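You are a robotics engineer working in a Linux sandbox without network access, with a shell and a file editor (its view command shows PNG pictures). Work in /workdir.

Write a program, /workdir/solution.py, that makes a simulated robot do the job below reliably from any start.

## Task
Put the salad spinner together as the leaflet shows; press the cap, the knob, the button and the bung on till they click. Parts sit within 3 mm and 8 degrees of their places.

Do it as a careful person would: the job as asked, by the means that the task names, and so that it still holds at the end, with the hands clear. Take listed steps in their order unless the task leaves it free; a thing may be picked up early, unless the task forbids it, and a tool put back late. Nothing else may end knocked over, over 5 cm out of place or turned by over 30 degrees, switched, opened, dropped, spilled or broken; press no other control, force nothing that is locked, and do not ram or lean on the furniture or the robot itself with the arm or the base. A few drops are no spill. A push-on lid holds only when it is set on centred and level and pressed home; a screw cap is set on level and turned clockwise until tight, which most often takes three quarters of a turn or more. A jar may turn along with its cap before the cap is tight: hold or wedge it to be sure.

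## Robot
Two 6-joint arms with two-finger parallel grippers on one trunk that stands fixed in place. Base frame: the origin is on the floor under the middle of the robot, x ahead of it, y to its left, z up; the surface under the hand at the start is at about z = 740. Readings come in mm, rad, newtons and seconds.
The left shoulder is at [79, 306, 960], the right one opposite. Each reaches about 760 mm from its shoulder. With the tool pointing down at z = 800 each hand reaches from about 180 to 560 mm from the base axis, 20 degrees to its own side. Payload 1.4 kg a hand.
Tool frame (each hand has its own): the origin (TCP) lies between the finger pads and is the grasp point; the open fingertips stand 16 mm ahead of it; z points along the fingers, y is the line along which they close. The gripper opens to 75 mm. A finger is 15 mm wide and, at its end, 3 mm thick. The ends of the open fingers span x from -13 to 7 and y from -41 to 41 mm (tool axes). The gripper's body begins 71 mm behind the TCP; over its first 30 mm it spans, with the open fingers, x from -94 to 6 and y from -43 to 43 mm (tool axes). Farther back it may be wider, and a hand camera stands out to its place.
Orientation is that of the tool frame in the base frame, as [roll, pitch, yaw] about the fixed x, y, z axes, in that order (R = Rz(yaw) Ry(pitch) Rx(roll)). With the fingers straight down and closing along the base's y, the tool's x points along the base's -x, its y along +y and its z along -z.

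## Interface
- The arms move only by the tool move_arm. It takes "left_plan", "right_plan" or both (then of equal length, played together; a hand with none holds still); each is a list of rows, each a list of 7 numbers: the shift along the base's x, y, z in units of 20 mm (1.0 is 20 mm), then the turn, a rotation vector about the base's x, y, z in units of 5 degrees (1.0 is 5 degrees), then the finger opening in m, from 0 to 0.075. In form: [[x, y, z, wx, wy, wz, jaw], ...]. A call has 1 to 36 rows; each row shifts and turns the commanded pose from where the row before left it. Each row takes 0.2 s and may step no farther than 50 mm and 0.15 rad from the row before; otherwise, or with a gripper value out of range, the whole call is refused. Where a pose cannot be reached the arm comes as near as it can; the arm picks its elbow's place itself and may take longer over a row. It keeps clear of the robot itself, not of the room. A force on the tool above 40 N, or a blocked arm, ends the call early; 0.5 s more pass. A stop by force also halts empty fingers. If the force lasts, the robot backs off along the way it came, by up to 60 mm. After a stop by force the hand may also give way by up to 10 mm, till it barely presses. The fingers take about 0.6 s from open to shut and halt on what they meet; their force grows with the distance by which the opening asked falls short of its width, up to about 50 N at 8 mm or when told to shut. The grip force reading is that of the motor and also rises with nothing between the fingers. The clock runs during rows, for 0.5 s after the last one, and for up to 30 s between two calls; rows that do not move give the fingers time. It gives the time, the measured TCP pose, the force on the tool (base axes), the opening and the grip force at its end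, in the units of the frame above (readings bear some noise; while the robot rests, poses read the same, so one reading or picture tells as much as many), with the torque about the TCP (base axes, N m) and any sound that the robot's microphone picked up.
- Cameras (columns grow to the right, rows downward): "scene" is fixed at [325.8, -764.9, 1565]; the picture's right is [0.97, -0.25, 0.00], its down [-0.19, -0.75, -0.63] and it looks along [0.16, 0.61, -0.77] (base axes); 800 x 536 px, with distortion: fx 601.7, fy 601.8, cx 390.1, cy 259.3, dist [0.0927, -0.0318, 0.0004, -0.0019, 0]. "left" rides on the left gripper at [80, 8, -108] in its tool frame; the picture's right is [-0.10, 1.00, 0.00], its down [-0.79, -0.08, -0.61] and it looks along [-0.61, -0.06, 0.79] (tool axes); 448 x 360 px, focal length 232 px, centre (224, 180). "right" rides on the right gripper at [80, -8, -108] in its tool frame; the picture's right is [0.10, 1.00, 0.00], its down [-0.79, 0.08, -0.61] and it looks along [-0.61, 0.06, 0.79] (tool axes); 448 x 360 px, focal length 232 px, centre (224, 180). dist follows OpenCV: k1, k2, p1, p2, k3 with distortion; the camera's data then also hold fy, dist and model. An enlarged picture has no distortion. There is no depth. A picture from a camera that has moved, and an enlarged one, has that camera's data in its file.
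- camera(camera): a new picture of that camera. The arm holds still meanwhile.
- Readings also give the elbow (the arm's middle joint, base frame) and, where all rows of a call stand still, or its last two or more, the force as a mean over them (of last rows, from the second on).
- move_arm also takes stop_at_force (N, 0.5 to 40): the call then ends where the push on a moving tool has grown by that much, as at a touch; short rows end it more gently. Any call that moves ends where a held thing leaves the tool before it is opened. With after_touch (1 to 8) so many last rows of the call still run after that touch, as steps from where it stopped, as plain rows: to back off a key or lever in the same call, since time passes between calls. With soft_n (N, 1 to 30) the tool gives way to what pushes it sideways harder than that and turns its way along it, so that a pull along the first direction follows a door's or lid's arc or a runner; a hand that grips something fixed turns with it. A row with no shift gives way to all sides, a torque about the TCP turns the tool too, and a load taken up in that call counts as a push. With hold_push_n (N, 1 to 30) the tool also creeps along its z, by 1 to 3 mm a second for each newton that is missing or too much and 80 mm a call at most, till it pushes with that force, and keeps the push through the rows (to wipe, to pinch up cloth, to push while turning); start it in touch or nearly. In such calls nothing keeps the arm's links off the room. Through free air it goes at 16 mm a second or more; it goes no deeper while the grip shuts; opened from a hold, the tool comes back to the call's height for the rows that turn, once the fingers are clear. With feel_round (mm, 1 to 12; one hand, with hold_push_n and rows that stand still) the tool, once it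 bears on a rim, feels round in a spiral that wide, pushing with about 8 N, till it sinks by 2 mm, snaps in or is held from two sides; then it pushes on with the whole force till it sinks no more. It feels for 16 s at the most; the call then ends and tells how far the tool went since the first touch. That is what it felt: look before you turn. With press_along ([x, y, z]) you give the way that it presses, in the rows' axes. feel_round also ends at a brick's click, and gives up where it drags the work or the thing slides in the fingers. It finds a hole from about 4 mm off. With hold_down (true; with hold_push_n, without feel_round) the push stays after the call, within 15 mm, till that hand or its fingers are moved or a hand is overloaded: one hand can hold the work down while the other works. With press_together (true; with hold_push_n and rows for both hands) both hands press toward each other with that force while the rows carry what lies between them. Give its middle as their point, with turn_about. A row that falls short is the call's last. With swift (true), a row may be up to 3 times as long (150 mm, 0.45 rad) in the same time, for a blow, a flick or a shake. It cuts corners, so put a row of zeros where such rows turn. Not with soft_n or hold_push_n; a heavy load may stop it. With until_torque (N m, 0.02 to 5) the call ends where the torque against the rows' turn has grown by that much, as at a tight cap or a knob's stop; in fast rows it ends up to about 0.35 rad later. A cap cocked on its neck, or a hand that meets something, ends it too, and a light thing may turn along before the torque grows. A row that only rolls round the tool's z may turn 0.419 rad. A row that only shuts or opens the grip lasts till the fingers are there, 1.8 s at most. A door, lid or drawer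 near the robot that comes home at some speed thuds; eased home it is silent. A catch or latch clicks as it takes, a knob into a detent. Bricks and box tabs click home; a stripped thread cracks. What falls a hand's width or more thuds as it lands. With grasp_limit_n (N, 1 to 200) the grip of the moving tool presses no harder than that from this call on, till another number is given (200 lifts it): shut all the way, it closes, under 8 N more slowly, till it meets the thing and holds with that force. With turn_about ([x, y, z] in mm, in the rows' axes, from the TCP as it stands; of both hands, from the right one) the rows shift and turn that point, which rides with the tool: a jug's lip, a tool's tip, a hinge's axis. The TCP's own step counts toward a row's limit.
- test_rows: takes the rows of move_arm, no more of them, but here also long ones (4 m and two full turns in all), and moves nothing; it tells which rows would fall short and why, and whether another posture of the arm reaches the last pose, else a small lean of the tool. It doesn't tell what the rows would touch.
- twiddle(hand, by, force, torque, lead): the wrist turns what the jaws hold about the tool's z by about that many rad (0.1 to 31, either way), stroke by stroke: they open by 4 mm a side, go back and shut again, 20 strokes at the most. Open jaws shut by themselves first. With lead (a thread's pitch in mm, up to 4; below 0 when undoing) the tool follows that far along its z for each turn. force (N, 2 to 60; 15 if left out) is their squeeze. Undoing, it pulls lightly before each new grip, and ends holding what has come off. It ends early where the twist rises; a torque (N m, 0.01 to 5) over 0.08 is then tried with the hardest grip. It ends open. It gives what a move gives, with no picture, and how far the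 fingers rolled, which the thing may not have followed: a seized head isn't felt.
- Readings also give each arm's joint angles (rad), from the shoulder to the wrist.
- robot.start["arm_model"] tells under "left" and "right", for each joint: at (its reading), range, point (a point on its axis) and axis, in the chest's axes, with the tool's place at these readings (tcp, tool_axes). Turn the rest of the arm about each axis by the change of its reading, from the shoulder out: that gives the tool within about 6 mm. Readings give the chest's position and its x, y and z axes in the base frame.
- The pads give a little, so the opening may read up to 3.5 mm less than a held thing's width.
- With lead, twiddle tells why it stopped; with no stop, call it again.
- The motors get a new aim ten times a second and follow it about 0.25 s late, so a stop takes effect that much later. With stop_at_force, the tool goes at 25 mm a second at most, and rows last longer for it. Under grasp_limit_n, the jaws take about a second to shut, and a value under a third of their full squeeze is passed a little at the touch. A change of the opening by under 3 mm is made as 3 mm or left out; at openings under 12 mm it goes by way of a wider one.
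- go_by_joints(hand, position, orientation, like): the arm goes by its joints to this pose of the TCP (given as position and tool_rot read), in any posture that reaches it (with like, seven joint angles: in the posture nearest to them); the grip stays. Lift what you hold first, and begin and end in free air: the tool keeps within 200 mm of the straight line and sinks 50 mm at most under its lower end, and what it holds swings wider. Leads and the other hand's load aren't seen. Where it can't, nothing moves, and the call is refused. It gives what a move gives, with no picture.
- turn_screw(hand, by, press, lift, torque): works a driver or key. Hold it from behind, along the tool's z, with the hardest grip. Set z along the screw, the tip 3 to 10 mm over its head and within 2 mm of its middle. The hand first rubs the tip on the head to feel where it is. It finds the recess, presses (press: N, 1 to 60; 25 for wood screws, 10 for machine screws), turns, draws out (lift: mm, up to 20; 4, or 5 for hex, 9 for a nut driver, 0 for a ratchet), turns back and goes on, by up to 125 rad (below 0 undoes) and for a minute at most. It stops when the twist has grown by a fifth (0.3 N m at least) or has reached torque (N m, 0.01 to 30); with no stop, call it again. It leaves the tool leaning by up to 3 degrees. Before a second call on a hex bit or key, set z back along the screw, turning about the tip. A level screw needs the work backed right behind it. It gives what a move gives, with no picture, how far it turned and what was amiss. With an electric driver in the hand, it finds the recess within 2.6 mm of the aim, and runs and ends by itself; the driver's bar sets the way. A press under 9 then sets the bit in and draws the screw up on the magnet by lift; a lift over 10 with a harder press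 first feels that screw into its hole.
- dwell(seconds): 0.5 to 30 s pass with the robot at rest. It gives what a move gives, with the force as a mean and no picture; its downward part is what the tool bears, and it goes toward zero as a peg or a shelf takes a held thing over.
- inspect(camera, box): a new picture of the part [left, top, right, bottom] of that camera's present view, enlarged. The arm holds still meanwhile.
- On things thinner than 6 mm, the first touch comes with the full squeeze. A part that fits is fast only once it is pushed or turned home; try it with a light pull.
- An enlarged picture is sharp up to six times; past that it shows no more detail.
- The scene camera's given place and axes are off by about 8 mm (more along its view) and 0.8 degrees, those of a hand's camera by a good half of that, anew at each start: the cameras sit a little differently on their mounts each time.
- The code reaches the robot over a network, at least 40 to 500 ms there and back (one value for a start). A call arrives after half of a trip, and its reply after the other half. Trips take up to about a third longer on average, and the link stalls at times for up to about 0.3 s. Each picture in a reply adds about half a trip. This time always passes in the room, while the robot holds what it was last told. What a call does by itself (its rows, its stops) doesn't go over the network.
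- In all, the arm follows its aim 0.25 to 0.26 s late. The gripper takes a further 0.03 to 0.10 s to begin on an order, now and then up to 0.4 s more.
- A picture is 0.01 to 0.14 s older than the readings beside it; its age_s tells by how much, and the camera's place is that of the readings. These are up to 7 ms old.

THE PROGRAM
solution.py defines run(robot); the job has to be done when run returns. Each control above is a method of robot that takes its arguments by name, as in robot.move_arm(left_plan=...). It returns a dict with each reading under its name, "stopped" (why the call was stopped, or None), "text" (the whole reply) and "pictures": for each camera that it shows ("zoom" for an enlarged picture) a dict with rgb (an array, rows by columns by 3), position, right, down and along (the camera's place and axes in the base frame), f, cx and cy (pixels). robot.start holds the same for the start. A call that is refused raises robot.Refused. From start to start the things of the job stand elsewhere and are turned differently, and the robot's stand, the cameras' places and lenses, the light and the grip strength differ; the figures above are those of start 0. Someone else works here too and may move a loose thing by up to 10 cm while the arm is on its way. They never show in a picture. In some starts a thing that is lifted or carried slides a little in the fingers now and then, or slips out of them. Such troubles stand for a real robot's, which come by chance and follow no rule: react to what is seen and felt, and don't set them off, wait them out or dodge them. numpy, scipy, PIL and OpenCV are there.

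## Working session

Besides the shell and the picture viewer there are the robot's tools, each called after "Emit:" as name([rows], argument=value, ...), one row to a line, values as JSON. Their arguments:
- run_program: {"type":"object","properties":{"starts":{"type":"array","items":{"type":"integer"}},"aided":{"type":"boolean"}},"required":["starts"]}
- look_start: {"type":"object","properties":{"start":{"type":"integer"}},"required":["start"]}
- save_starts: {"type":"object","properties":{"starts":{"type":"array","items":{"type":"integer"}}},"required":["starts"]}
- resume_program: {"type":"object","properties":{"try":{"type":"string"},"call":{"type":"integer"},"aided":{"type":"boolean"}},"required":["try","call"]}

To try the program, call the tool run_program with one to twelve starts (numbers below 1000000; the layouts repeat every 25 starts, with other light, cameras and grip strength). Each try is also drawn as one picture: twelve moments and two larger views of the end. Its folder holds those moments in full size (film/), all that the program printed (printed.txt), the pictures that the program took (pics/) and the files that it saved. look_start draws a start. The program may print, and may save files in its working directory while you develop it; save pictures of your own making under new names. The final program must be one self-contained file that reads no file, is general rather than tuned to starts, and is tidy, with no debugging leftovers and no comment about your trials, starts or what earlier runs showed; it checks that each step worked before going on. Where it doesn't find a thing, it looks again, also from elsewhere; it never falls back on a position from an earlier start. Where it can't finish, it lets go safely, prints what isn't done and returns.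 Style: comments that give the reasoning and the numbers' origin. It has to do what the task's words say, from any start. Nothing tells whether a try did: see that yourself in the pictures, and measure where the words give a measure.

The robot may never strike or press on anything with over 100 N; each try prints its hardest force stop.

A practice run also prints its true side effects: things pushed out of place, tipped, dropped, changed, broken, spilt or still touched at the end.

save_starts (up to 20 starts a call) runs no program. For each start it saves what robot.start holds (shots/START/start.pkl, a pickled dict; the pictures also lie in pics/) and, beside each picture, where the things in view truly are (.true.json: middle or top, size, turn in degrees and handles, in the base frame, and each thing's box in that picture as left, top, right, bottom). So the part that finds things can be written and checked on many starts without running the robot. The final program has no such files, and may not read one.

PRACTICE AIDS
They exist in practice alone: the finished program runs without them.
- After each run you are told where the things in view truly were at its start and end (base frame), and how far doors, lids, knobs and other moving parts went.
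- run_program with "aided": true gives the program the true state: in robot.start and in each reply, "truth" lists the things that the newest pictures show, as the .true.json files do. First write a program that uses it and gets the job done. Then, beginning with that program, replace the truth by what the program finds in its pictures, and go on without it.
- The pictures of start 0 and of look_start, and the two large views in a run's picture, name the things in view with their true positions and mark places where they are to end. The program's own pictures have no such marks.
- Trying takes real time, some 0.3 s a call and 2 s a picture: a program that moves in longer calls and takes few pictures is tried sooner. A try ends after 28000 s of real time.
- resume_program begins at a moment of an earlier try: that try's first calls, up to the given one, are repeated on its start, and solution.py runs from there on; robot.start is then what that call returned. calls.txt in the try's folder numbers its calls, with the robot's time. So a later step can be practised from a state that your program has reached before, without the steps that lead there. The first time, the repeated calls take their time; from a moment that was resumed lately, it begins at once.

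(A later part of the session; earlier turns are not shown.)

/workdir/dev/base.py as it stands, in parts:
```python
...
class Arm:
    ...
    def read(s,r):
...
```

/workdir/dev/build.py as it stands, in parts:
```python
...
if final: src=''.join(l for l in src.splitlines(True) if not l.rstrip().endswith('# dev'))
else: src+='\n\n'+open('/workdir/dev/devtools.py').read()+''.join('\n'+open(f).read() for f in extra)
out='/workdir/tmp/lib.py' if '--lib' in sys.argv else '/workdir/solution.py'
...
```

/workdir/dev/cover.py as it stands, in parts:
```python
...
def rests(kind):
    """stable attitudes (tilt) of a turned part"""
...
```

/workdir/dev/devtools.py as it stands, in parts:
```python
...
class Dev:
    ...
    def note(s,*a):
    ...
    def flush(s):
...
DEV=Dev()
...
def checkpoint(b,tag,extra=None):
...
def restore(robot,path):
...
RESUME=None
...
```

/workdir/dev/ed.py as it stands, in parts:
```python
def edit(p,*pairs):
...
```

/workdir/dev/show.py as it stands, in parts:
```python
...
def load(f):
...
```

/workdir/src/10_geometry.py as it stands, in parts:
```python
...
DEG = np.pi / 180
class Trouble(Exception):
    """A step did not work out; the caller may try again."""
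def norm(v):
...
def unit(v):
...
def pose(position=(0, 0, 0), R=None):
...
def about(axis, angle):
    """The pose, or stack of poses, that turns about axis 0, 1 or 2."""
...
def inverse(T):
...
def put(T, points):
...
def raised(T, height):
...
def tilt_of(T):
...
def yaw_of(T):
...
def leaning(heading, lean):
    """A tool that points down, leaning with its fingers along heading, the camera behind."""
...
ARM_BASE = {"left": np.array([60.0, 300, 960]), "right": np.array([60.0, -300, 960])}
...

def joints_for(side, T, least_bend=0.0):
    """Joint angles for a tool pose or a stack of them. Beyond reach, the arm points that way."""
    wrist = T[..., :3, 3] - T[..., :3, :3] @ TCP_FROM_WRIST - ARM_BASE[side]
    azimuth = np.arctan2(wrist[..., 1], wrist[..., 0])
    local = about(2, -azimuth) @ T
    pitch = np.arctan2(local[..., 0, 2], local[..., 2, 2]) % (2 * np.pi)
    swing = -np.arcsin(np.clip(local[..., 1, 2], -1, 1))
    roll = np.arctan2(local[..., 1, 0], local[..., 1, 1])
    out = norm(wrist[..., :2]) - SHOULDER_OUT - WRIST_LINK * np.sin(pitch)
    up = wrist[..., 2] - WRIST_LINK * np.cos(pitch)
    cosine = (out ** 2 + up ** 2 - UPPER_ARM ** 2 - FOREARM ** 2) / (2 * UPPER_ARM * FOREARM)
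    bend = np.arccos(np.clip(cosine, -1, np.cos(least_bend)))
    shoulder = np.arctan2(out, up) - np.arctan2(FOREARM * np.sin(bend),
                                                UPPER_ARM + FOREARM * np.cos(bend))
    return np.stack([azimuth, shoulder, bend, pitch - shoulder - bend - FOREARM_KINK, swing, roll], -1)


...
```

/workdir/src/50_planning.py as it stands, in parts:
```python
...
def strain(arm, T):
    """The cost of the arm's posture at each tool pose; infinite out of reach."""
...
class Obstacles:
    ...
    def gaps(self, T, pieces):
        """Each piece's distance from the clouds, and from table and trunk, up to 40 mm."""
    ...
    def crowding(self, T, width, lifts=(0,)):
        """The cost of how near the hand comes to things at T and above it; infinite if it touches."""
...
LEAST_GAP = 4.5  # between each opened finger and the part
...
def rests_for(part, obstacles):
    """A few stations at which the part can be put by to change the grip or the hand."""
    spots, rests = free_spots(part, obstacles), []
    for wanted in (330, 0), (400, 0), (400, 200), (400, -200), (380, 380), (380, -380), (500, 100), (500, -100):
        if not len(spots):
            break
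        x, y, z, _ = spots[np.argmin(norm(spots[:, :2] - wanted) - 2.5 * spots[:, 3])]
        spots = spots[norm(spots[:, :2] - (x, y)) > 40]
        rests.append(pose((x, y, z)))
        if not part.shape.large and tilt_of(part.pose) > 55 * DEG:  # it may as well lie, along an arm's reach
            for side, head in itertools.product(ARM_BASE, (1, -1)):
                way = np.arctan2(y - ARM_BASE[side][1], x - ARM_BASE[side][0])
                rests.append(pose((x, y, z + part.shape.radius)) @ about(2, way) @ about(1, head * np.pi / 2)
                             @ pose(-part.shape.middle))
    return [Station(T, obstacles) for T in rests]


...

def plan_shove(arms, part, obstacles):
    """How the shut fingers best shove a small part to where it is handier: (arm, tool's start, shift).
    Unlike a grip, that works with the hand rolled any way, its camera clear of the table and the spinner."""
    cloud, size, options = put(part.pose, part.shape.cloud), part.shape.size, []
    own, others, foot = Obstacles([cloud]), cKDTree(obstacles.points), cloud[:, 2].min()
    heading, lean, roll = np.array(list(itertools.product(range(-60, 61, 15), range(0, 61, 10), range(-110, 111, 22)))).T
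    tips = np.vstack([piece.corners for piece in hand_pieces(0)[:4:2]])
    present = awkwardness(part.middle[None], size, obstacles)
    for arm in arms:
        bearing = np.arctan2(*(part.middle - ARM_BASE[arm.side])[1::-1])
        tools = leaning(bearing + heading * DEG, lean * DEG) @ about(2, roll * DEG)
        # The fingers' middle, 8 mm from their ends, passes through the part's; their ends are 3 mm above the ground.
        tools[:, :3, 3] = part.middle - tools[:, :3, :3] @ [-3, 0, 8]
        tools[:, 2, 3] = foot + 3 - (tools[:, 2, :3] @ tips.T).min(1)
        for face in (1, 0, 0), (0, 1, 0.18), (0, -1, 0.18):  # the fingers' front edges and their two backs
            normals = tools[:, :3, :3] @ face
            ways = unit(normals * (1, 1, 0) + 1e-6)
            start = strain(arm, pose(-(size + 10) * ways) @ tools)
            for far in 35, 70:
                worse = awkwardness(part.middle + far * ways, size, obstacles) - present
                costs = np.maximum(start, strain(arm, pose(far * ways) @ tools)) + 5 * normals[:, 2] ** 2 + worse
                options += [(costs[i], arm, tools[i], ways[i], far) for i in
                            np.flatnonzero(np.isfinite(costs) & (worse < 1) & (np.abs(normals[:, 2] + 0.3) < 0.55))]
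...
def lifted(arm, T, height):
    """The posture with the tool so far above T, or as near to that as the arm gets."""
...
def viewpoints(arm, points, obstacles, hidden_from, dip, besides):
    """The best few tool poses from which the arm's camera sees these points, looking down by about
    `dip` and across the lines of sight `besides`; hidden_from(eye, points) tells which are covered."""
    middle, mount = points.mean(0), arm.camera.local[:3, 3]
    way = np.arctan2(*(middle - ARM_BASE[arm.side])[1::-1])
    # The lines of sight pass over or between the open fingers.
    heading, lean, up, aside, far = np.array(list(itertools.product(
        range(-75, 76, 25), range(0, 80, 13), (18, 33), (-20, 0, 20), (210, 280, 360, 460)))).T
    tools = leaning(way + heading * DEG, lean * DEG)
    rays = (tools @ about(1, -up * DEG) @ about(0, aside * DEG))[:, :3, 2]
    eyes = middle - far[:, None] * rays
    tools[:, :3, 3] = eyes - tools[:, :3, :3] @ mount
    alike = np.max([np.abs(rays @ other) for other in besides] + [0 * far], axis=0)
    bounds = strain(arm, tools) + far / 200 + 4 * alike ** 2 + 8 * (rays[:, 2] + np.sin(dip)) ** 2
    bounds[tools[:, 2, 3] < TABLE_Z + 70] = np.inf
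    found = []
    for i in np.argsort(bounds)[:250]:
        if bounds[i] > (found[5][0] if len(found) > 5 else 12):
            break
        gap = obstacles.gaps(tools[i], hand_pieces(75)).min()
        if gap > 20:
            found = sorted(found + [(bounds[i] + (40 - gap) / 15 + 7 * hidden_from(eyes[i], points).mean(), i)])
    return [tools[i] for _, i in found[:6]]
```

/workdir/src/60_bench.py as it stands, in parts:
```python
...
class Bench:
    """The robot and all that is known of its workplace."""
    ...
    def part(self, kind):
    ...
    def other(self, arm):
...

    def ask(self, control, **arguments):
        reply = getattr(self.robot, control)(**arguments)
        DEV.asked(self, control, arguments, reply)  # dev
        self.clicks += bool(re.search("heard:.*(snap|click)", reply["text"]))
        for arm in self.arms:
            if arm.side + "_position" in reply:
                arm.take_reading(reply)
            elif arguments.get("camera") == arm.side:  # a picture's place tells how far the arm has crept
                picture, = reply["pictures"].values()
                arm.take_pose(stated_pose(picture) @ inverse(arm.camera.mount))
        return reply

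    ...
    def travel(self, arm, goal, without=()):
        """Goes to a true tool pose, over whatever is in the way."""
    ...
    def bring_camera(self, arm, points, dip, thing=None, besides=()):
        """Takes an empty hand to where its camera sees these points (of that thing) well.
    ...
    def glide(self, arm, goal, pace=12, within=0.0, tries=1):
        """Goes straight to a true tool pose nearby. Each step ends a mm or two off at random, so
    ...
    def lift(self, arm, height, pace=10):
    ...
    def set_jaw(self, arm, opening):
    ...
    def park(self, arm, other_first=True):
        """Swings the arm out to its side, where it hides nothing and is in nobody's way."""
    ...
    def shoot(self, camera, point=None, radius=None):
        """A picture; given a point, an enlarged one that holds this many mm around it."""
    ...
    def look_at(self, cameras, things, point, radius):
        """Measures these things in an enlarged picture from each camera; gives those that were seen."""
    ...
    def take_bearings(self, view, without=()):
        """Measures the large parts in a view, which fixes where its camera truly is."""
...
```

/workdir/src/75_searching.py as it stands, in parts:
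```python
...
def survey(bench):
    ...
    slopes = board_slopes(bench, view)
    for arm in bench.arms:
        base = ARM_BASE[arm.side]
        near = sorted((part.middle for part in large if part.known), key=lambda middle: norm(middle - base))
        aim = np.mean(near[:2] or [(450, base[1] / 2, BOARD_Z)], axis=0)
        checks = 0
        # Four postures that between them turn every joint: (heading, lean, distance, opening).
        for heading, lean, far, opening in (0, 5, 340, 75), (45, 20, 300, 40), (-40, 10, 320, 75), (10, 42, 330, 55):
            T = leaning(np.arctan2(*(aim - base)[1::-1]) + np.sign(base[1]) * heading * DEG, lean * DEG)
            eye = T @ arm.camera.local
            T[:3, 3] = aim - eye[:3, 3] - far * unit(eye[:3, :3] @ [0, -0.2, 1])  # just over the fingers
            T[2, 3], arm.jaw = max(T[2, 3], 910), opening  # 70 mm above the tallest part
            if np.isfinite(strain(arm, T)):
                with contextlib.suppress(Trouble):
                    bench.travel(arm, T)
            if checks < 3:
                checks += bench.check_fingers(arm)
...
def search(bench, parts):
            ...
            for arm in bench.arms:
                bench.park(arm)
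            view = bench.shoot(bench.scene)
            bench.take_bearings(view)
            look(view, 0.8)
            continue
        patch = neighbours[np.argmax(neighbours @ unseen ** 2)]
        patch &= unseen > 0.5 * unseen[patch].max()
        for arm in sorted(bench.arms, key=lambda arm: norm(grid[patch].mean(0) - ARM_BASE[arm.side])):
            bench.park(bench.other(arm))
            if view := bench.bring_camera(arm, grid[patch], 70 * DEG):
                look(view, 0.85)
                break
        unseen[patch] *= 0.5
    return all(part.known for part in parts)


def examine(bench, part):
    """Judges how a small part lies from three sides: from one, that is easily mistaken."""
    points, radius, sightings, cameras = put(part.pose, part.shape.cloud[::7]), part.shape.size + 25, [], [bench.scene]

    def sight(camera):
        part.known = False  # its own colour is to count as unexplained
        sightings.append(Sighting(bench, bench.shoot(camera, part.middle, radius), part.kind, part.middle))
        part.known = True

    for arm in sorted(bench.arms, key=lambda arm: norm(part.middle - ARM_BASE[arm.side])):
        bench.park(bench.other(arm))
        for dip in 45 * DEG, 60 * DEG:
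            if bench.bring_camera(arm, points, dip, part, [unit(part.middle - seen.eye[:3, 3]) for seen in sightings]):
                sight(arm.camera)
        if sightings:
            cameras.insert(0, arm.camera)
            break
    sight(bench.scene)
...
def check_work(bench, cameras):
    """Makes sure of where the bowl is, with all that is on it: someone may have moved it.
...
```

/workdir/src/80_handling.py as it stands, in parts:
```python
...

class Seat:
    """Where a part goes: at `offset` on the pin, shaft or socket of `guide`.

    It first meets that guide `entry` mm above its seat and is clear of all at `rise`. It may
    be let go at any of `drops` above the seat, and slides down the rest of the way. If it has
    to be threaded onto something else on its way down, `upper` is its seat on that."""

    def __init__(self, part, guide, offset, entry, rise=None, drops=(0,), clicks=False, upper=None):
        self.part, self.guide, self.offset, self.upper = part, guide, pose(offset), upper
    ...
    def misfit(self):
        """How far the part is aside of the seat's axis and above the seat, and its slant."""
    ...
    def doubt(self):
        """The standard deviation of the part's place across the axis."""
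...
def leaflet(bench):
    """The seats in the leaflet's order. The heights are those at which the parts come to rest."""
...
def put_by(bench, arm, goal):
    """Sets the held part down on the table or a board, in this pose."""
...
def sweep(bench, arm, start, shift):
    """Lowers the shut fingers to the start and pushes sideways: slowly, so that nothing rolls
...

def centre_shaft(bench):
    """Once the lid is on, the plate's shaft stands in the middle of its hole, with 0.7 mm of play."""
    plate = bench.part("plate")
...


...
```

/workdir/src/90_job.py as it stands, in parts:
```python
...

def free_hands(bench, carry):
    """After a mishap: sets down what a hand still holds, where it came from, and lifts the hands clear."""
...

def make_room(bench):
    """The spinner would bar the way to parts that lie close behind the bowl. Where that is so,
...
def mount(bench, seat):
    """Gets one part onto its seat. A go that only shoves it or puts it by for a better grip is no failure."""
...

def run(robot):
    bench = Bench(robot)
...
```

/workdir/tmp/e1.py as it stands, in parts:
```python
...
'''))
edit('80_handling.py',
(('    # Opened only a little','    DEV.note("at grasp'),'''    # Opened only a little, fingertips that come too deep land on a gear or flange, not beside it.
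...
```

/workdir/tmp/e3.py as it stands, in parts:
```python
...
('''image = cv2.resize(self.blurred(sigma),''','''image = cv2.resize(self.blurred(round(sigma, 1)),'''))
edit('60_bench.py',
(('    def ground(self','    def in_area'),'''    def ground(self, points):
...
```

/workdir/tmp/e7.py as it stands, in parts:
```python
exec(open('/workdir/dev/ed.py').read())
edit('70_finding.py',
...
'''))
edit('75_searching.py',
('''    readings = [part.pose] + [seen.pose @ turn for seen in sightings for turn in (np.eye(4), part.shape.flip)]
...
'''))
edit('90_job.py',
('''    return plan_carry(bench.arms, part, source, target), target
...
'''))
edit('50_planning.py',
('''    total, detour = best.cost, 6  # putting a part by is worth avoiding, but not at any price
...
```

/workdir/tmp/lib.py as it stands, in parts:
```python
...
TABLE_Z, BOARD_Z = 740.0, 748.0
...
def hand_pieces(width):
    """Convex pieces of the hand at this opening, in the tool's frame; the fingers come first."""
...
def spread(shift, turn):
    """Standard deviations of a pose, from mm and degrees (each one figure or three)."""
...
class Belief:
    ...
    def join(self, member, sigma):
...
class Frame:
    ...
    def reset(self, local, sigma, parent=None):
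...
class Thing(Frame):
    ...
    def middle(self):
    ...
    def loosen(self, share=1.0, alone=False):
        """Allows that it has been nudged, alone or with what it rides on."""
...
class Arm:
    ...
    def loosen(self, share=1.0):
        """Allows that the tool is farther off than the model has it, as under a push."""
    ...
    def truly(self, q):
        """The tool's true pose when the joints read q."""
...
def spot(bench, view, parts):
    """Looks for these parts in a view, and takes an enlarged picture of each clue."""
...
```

```bash
cd /workdir; cat > tmp/e8.py <<'E'
exec(open('/workdir/dev/ed.py').read())
edit('50_planning.py',
('''def plan_shove(arms, part, obstacles):''','''def pushing_tools(arm, point):
    """Tool poses in all attitudes that put the shut fingers' middle, 8 mm from their ends, at the point."""
    heading, lean, roll = np.radians(list(itertools.product(range(-60, 61, 15), range(0, 61, 10), range(-110, 111, 22)))).T
    tools = leaning(bearing_of(arm.side, point) + heading, lean) @ about(2, roll)
    tools[:, :3, 3] = point - tools[:, :3, :3] @ [-3, 0, 8]
    return tools


def plan_shove(arms, part, obstacles):'''),
('''    heading, lean, roll = np.array(list(itertools.product(range(-60, 61, 15), range(0, 61, 10), range(-110, 111, 22)))).T
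    tips =''','''    tips ='''),
(('''        bearing = np.arctan2(*(part.middle''','''        for face in'''),'''        tools = pushing_tools(arm, part.middle)
        tools[:, 2, 3] = foot + 3 - (tools[:, 2, :3] @ tips.T).min(1)  # the fingertips pass 3 mm above the ground
'''),
('''    way = np.arctan2(*(middle - ARM_BASE[arm.side])[1::-1])
''','''    way = bearing_of(arm.side, middle)
'''),
('''                way = np.arctan2(y - ARM_BASE[side][1], x - ARM_BASE[side][0])
                rests.append(pose((x, y, z + part.shape.radius)) @ about(2, way) @ about(1, head * np.pi / 2)
                             @ pose(-part.shape.middle))
''','''                rests.append(pose((x, y, z + part.shape.radius)) @ about(2, bearing_of(side, (x, y, z)))
                             @ about(1, head * np.pi / 2) @ pose(-part.shape.middle))
'''))
edit('10_geometry.py',('''def joints_for(side''','''def bearing_of(side, point):
    x, y, _ = point - ARM_BASE[side]
    return np.arctan2(y, x)


def joints_for(side'''))
edit('75_searching.py',
('''leaning(np.arctan2(*(aim - base)[1::-1]) + np.sign''','''leaning(bearing_of(arm.side, aim) + np.sign'''),
('''sorted(bench.arms, key=lambda arm: norm(grid[patch].mean(0) - ARM_BASE[arm.side]))''','''bench.nearest_arms(grid[patch].mean(0))'''),
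('''sorted(bench.arms, key=lambda arm: norm(part.middle - ARM_BASE[arm.side]))''','''bench.nearest_arms(part.middle)'''))
open('/workdir/src/75_searching.py','a').write('''

def review(bench, parts=()):
    """Measures the lid and these parts on it afresh, from above and from low down; gives what was seen."""
    bowl, lid, cameras = bench.part("bowl"), bench.part("lid"), [bench.scene]
    for arm in bench.nearest_arms(lid.middle):
        bench.park(bench.other(arm))
        if bench.bring_camera(arm, put(lid.pose, lid.shape.cloud[::40]), 30 * DEG, lid):
            cameras.append(arm.camera)
            break
    check_work(bench, cameras)
    lid.doubt(spread(2, (1.5, 1.5, 1)))
    return bench.look_at(cameras, [lid, bowl, *parts], lid.middle, 110)
''')
edit('60_bench.py',('''    def ask(self''','''    def nearest_arms(self, point):
        return sorted(self.arms, key=lambda arm: norm(point - ARM_BASE[arm.side]))

    def ask(self'''))
edit('80_handling.py',('''def centre_shaft(bench):''','''def level_lid(bench, seat):
    """A knock may leave the lid's skirt riding on the bowl's rim, which tilts it by 3 degrees.
    Pushed from its low side, it drops back."""
    lid = seat.part
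    for _ in range(4):
        if tilt_of(lid.pose) > LID_ASKEW:
            review(bench)
        if tilt_of(lid.pose) < LID_ASKEW:
            return
        print("The lid is askew.")
        low, obstacles = unit(lid.pose[:3, 2] * (1, 1, 0)), bench.obstacles()
        options = []
        for arm in bench.arms:
            tools = pushing_tools(arm, lid.pose[:3, 3] + (lid.shape.radius + 14) * low)
            costs = strain(arm, tools)
            options += [(costs[i] + obstacles.crowding(tools[i], 0, (0, 15, 30)), arm, tools[i])
                        for i in np.argsort(costs)[:200]]
        cost, arm, start = min(options, key=lambda option: option[0])
        if not np.isfinite(cost):
            break
        touch = next(far for far in range(30) if obstacles.gaps(pose(-far * low) @ start, hand_pieces(0)).min() < 1)
        bench.park(bench.other(arm))
        arm.jaw = 0
        bench.travel(arm, arm.truly(lifted(arm, start, 30)))
        bench.take_bearings(bench.shoot(arm.camera))
        sweep(bench, arm, start, -low * (touch + seat.misfit()[0] + 4))
        lid.reset(seat.offset @ about(2, yaw_of(lid.local)), spread(2, (1.5, 1.5, 3)), seat.guide)
        seat.guide.loosen(2)
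        review(bench)
    if tilt_of(lid.pose) > LID_ASKEW:
        raise Trouble("the lid does not sit level on the bowl")


def centre_shaft(bench):'''),
('''class Seat:''','''LID_ASKEW = 1.5 * DEG  # a level lid is measured within half of this


class Seat:'''))
edit('90_job.py',
(('def free_hands(bench, carry):','def make_room('),'''def resting_places(bench, carry, part):
    """Poses in which a held part may be set down: where it stood, or else at some free spot."""
    source, grip = carry.source.pose, carry.grip
    if tilt_of(source) < 5 * DEG and source[2, 3] < BOARD_Z + 10:
        yield source
    for rest in rests_for(part, bench.obstacles([part])):
        costs = rest.cost(carry.arm, grip)[0]
        if np.isfinite(costs.min()):
            yield rest.pose @ grip.holds[costs.argmin()] @ inverse(carry.take)
    yield source


def free_hands(bench, carry):
    """After a mishap: sets down what a hand still holds, and lifts the hands clear."""
    for arm in bench.arms:
        for goal in resting_places(bench, carry, arm.load) if arm.load else ():
            with contextlib.suppress(Trouble):
                put_by(bench, arm, goal)
            if not arm.load:
                break
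        if arm.load:
            raise Trouble(f"the {arm.load.name} cannot be set down")
        if bench.obstacles().gaps(arm.pose, hand_pieces(round(arm.width))).min() < 8:
            if arm.jaw == 0 and arm.width > 0.8:
                bench.set_jaw(arm, arm.width + 2 * LEAST_GAP)
            with contextlib.suppress(Trouble):
                bench.lift(arm, 30)


'''),
(('def run(robot):',None),'''def assemble(bench, seats):
    """Fits the parts in order, and last looks at all that shows from outside."""
    lid = next(seat for seat in seats if seat.part.kind == "lid")
    for seat in seats:
        if seats.index(seat) < FIRST - 1: seat.done = True; continue  # dev
        checkpoint(bench, seat.part.kind, seats.index(seat) + 1)  # dev
        mount(bench, seat)
        DEV.truth(bench, seat.part)  # dev
        if lid.done:
            with contextlib.suppress(Trouble):  # there is another chance after the next part
                level_lid(bench, lid)
    checkpoint(bench, "end", 99)  # dev
    outer = [seat for seat in seats if seat.clicks or seat.part.kind == "wheel"]
    seen = review(bench, [seat.part for seat in outer])
    for seat in outer:
        DEV.note("END", seat.part.kind, seat.part in seen, np.array(seat.misfit()) / (1, 1, DEG))  # dev
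        seat.done = seat.part in seen and seat.taken
    DEV.note("END lid tilt", tilt_of(lid.part.pose) / DEG, np.array(lid.misfit()) / (1, 1, DEG))  # dev
    lid.done = False
    level_lid(bench, lid)
    lid.done = True


def withdraw(bench):
    """Leaves the hands empty and clear of the work."""
    for arm in bench.arms:
        if arm.load:  # it has found no resting place, so it is at least let go from low down
            with contextlib.suppress(Trouble):
                bench.glide(arm, raised(arm.pose, BOARD_Z - arm.load.middle[2]), 5, tries=1)
            arm.load = None
            bench.set_jaw(arm, 75)
    for arm in bench.arms:
        with contextlib.suppress(Trouble):
            bench.park(arm)


def run(robot):
    bench = Bench(robot)
    global FIRST  # dev
    if RESUME: bench, FIRST = restore(robot, RESUME)  # dev
    seats = leaflet(bench)
    try:
        survey(bench)
        DEV.truth(bench)  # dev
        move_bowl(bench)
        assemble(bench, seats)
    except (Trouble, robot.Refused) as trouble:
        print(f"Giving up: {trouble}.")
    withdraw(bench)
    missing = [seat.part.name for seat in seats if not seat.done]
    print("Not seen to be in place: " + ", ".join(missing) + "." if missing else "The salad spinner is put together.")
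    DEV.flush()  # dev
'''))
open('/workdir/dev/devtools.py','a').write('''
FIRST=0
_survey,_move_bowl=survey,move_bowl
def survey(b):
    if not RESUME: _survey(b)
def move_bowl(b):
    if not FIRST: checkpoint(b,'room',0); _move_bowl(b)
''')
E
python3 tmp/e8.py; echo "RESUME='028_start106/ck/0959_bung.pkl'" > tmp/r.py; python3 dev/build.py tmp/r.py; sed -n 955,962p runs/028_start106/calls.txt | cut -c1-150; head -3 runs/028_start106/calls.txt | cut -c1-150
```

```text
/workdir/solution.py 2708 lines
955 1085.8 s move_arm
956 1087.0 s move_arm
957 1087.0 s inspect
958 1087.1 s inspect
959 1087.2 s inspect
960 1089.5 s test_rows
961 1095.7 s move_arm
962 1096.3 s test_rows
1 0.1 s test_rows
2 4.1 s move_arm
3 4.2 s test_rows
```

```bash
cd /workdir && ls && ls runs | tail -20 && wc -l src/*.py && cat tmp/r.py && tail -5 runs/028_start106/calls.txt
```

```text
dev
pics
runs
shots
solution.py
src
start0
tmp
025_start76
025_start77
026_start76
026_start85
027_start78
027_start83
027_start85
027_start91
027_start94
027_start98
028_start100
028_start101
028_start104
028_start106
028_start111
028_start114
028_start117
028_start124
029_start2
029_start9
   163 src/10_geometry.py
   221 src/20_shapes.py
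   220 src/30_belief.py
   220 src/40_fitting.py
   382 src/50_planning.py
   260 src/60_bench.py
   290 src/70_finding.py
   161 src/75_searching.py
   467 src/80_handling.py
   181 src/90_job.py
  2565 total
RESUME='028_start106/ck/0959_bung.pkl'
1073 1211.3 s inspect
1074 1213.0 s test_rows
1075 1218.0 s move_arm
1076 1218.5 s test_rows
1077 1224.3 s move_arm
```

Emit:
resume_program(try="028_start106", call=959, aided=true)

```text
start 106: the program crashed; ended at 1087 s after 0 calls; force stops 1, the hardest at 41 N; side effects: none; picture: runs/030_start106/film.png
truly, at the start (base frame, mm): spinner bowl middle [458.0, -10.0, 790.0], turned -90.0 degrees; spinner basket middle [536.0, 330.0, 787.0], turned -90.0 degrees; drive plate middle [380.0, 206.0, 785.0], turned -90.0 degrees; spinner lid middle [520.0, -333.0, 761.0], turned -90.0 degrees; small gear middle [570.0, -186.0, 757.0], turned -138.0 degrees; planet gear middle [523.0, -178.0, 757.0], turned -90.0 degrees; planet gear middle [366.0, -141.0, 757.0], turned -73.0 degrees; planet gear middle [284.0, -264.0, 755.0], turned -167.0 degrees; crank wheel middle [350.0, -363.0, 768.0], turned -90.0 degrees; spacer collar middle [378.0, -229.0, 752.0], turned 126.0 degrees; brake plunger middle [543.0, 107.0, 751.0], turned 161.0 degrees; centre cap middle [325.0, -200.0, 755.0], turned 147.0 degrees; crank knob middle [632.0, 69.0, 751.0], turned -28.0 degrees; brake button middle [390.0, 375.0, 759.0], turned 119.0 degrees; bung middle [336.0, 340.0, 759.0], turned 132.0 degrees; gear board middle [458.0, -288.0, 744.0], turned -90.0 degrees
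truly, at the end (base frame, mm): spinner bowl middle [457.0, -11.0, 790.0], turned -91.0 degrees; spinner basket middle [457.0, -11.0, 791.0], turned -120.0 degrees; drive plate middle [458.0, -17.0, 867.0], turned -120.0 degrees; spinner lid middle [458.0, -17.0, 851.0], turned -90.0 degrees; crank wheel middle [458.0, -17.0, 869.0], turned -140.0 degrees; spacer collar middle [458.0, -17.0, 891.0], turned -161.0 degrees; brake plunger middle [459.0, 55.0, 864.0], turned -150.0 degrees; centre cap middle [458.0, -17.0, 903.0], turned 179.0 degrees; crank knob middle [432.0, -40.0, 897.0], turned -11.0 degrees; brake button middle [459.0, 55.0, 870.0], turned 38.0 degrees; bung middle [336.0, 340.0, 759.0], turned 132.0 degrees; basket board middle [458.0, 268.0, 744.0], turned -90.0 degrees; spinner leaflet middle [801.0, -80.0, 873.0], turned -91.0 degrees; gear board middle [458.0, -288.0, 744.0], turned -90.0 degrees
Traceback (most recent call last):
  File "solution.py", line 2560, in run
    bench = Bench(robot)
  File "solution.py", line 1233, in __init__
    self.arms = [Arm(self.belief, side, robot.start) for side in ARM_BASE]
                 ~~~^^^^^^^^^^^^^^^^^^^^^^^^^^^^^^^^
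  File "solution.py", line 539, in __init__
    self.camera = Camera(belief, side, start["pictures"][side], spread(4.5, 0.4), self)
                                       ~~~~~~~~~~~~~~~~~^^^^^^
KeyError: 'left'
```

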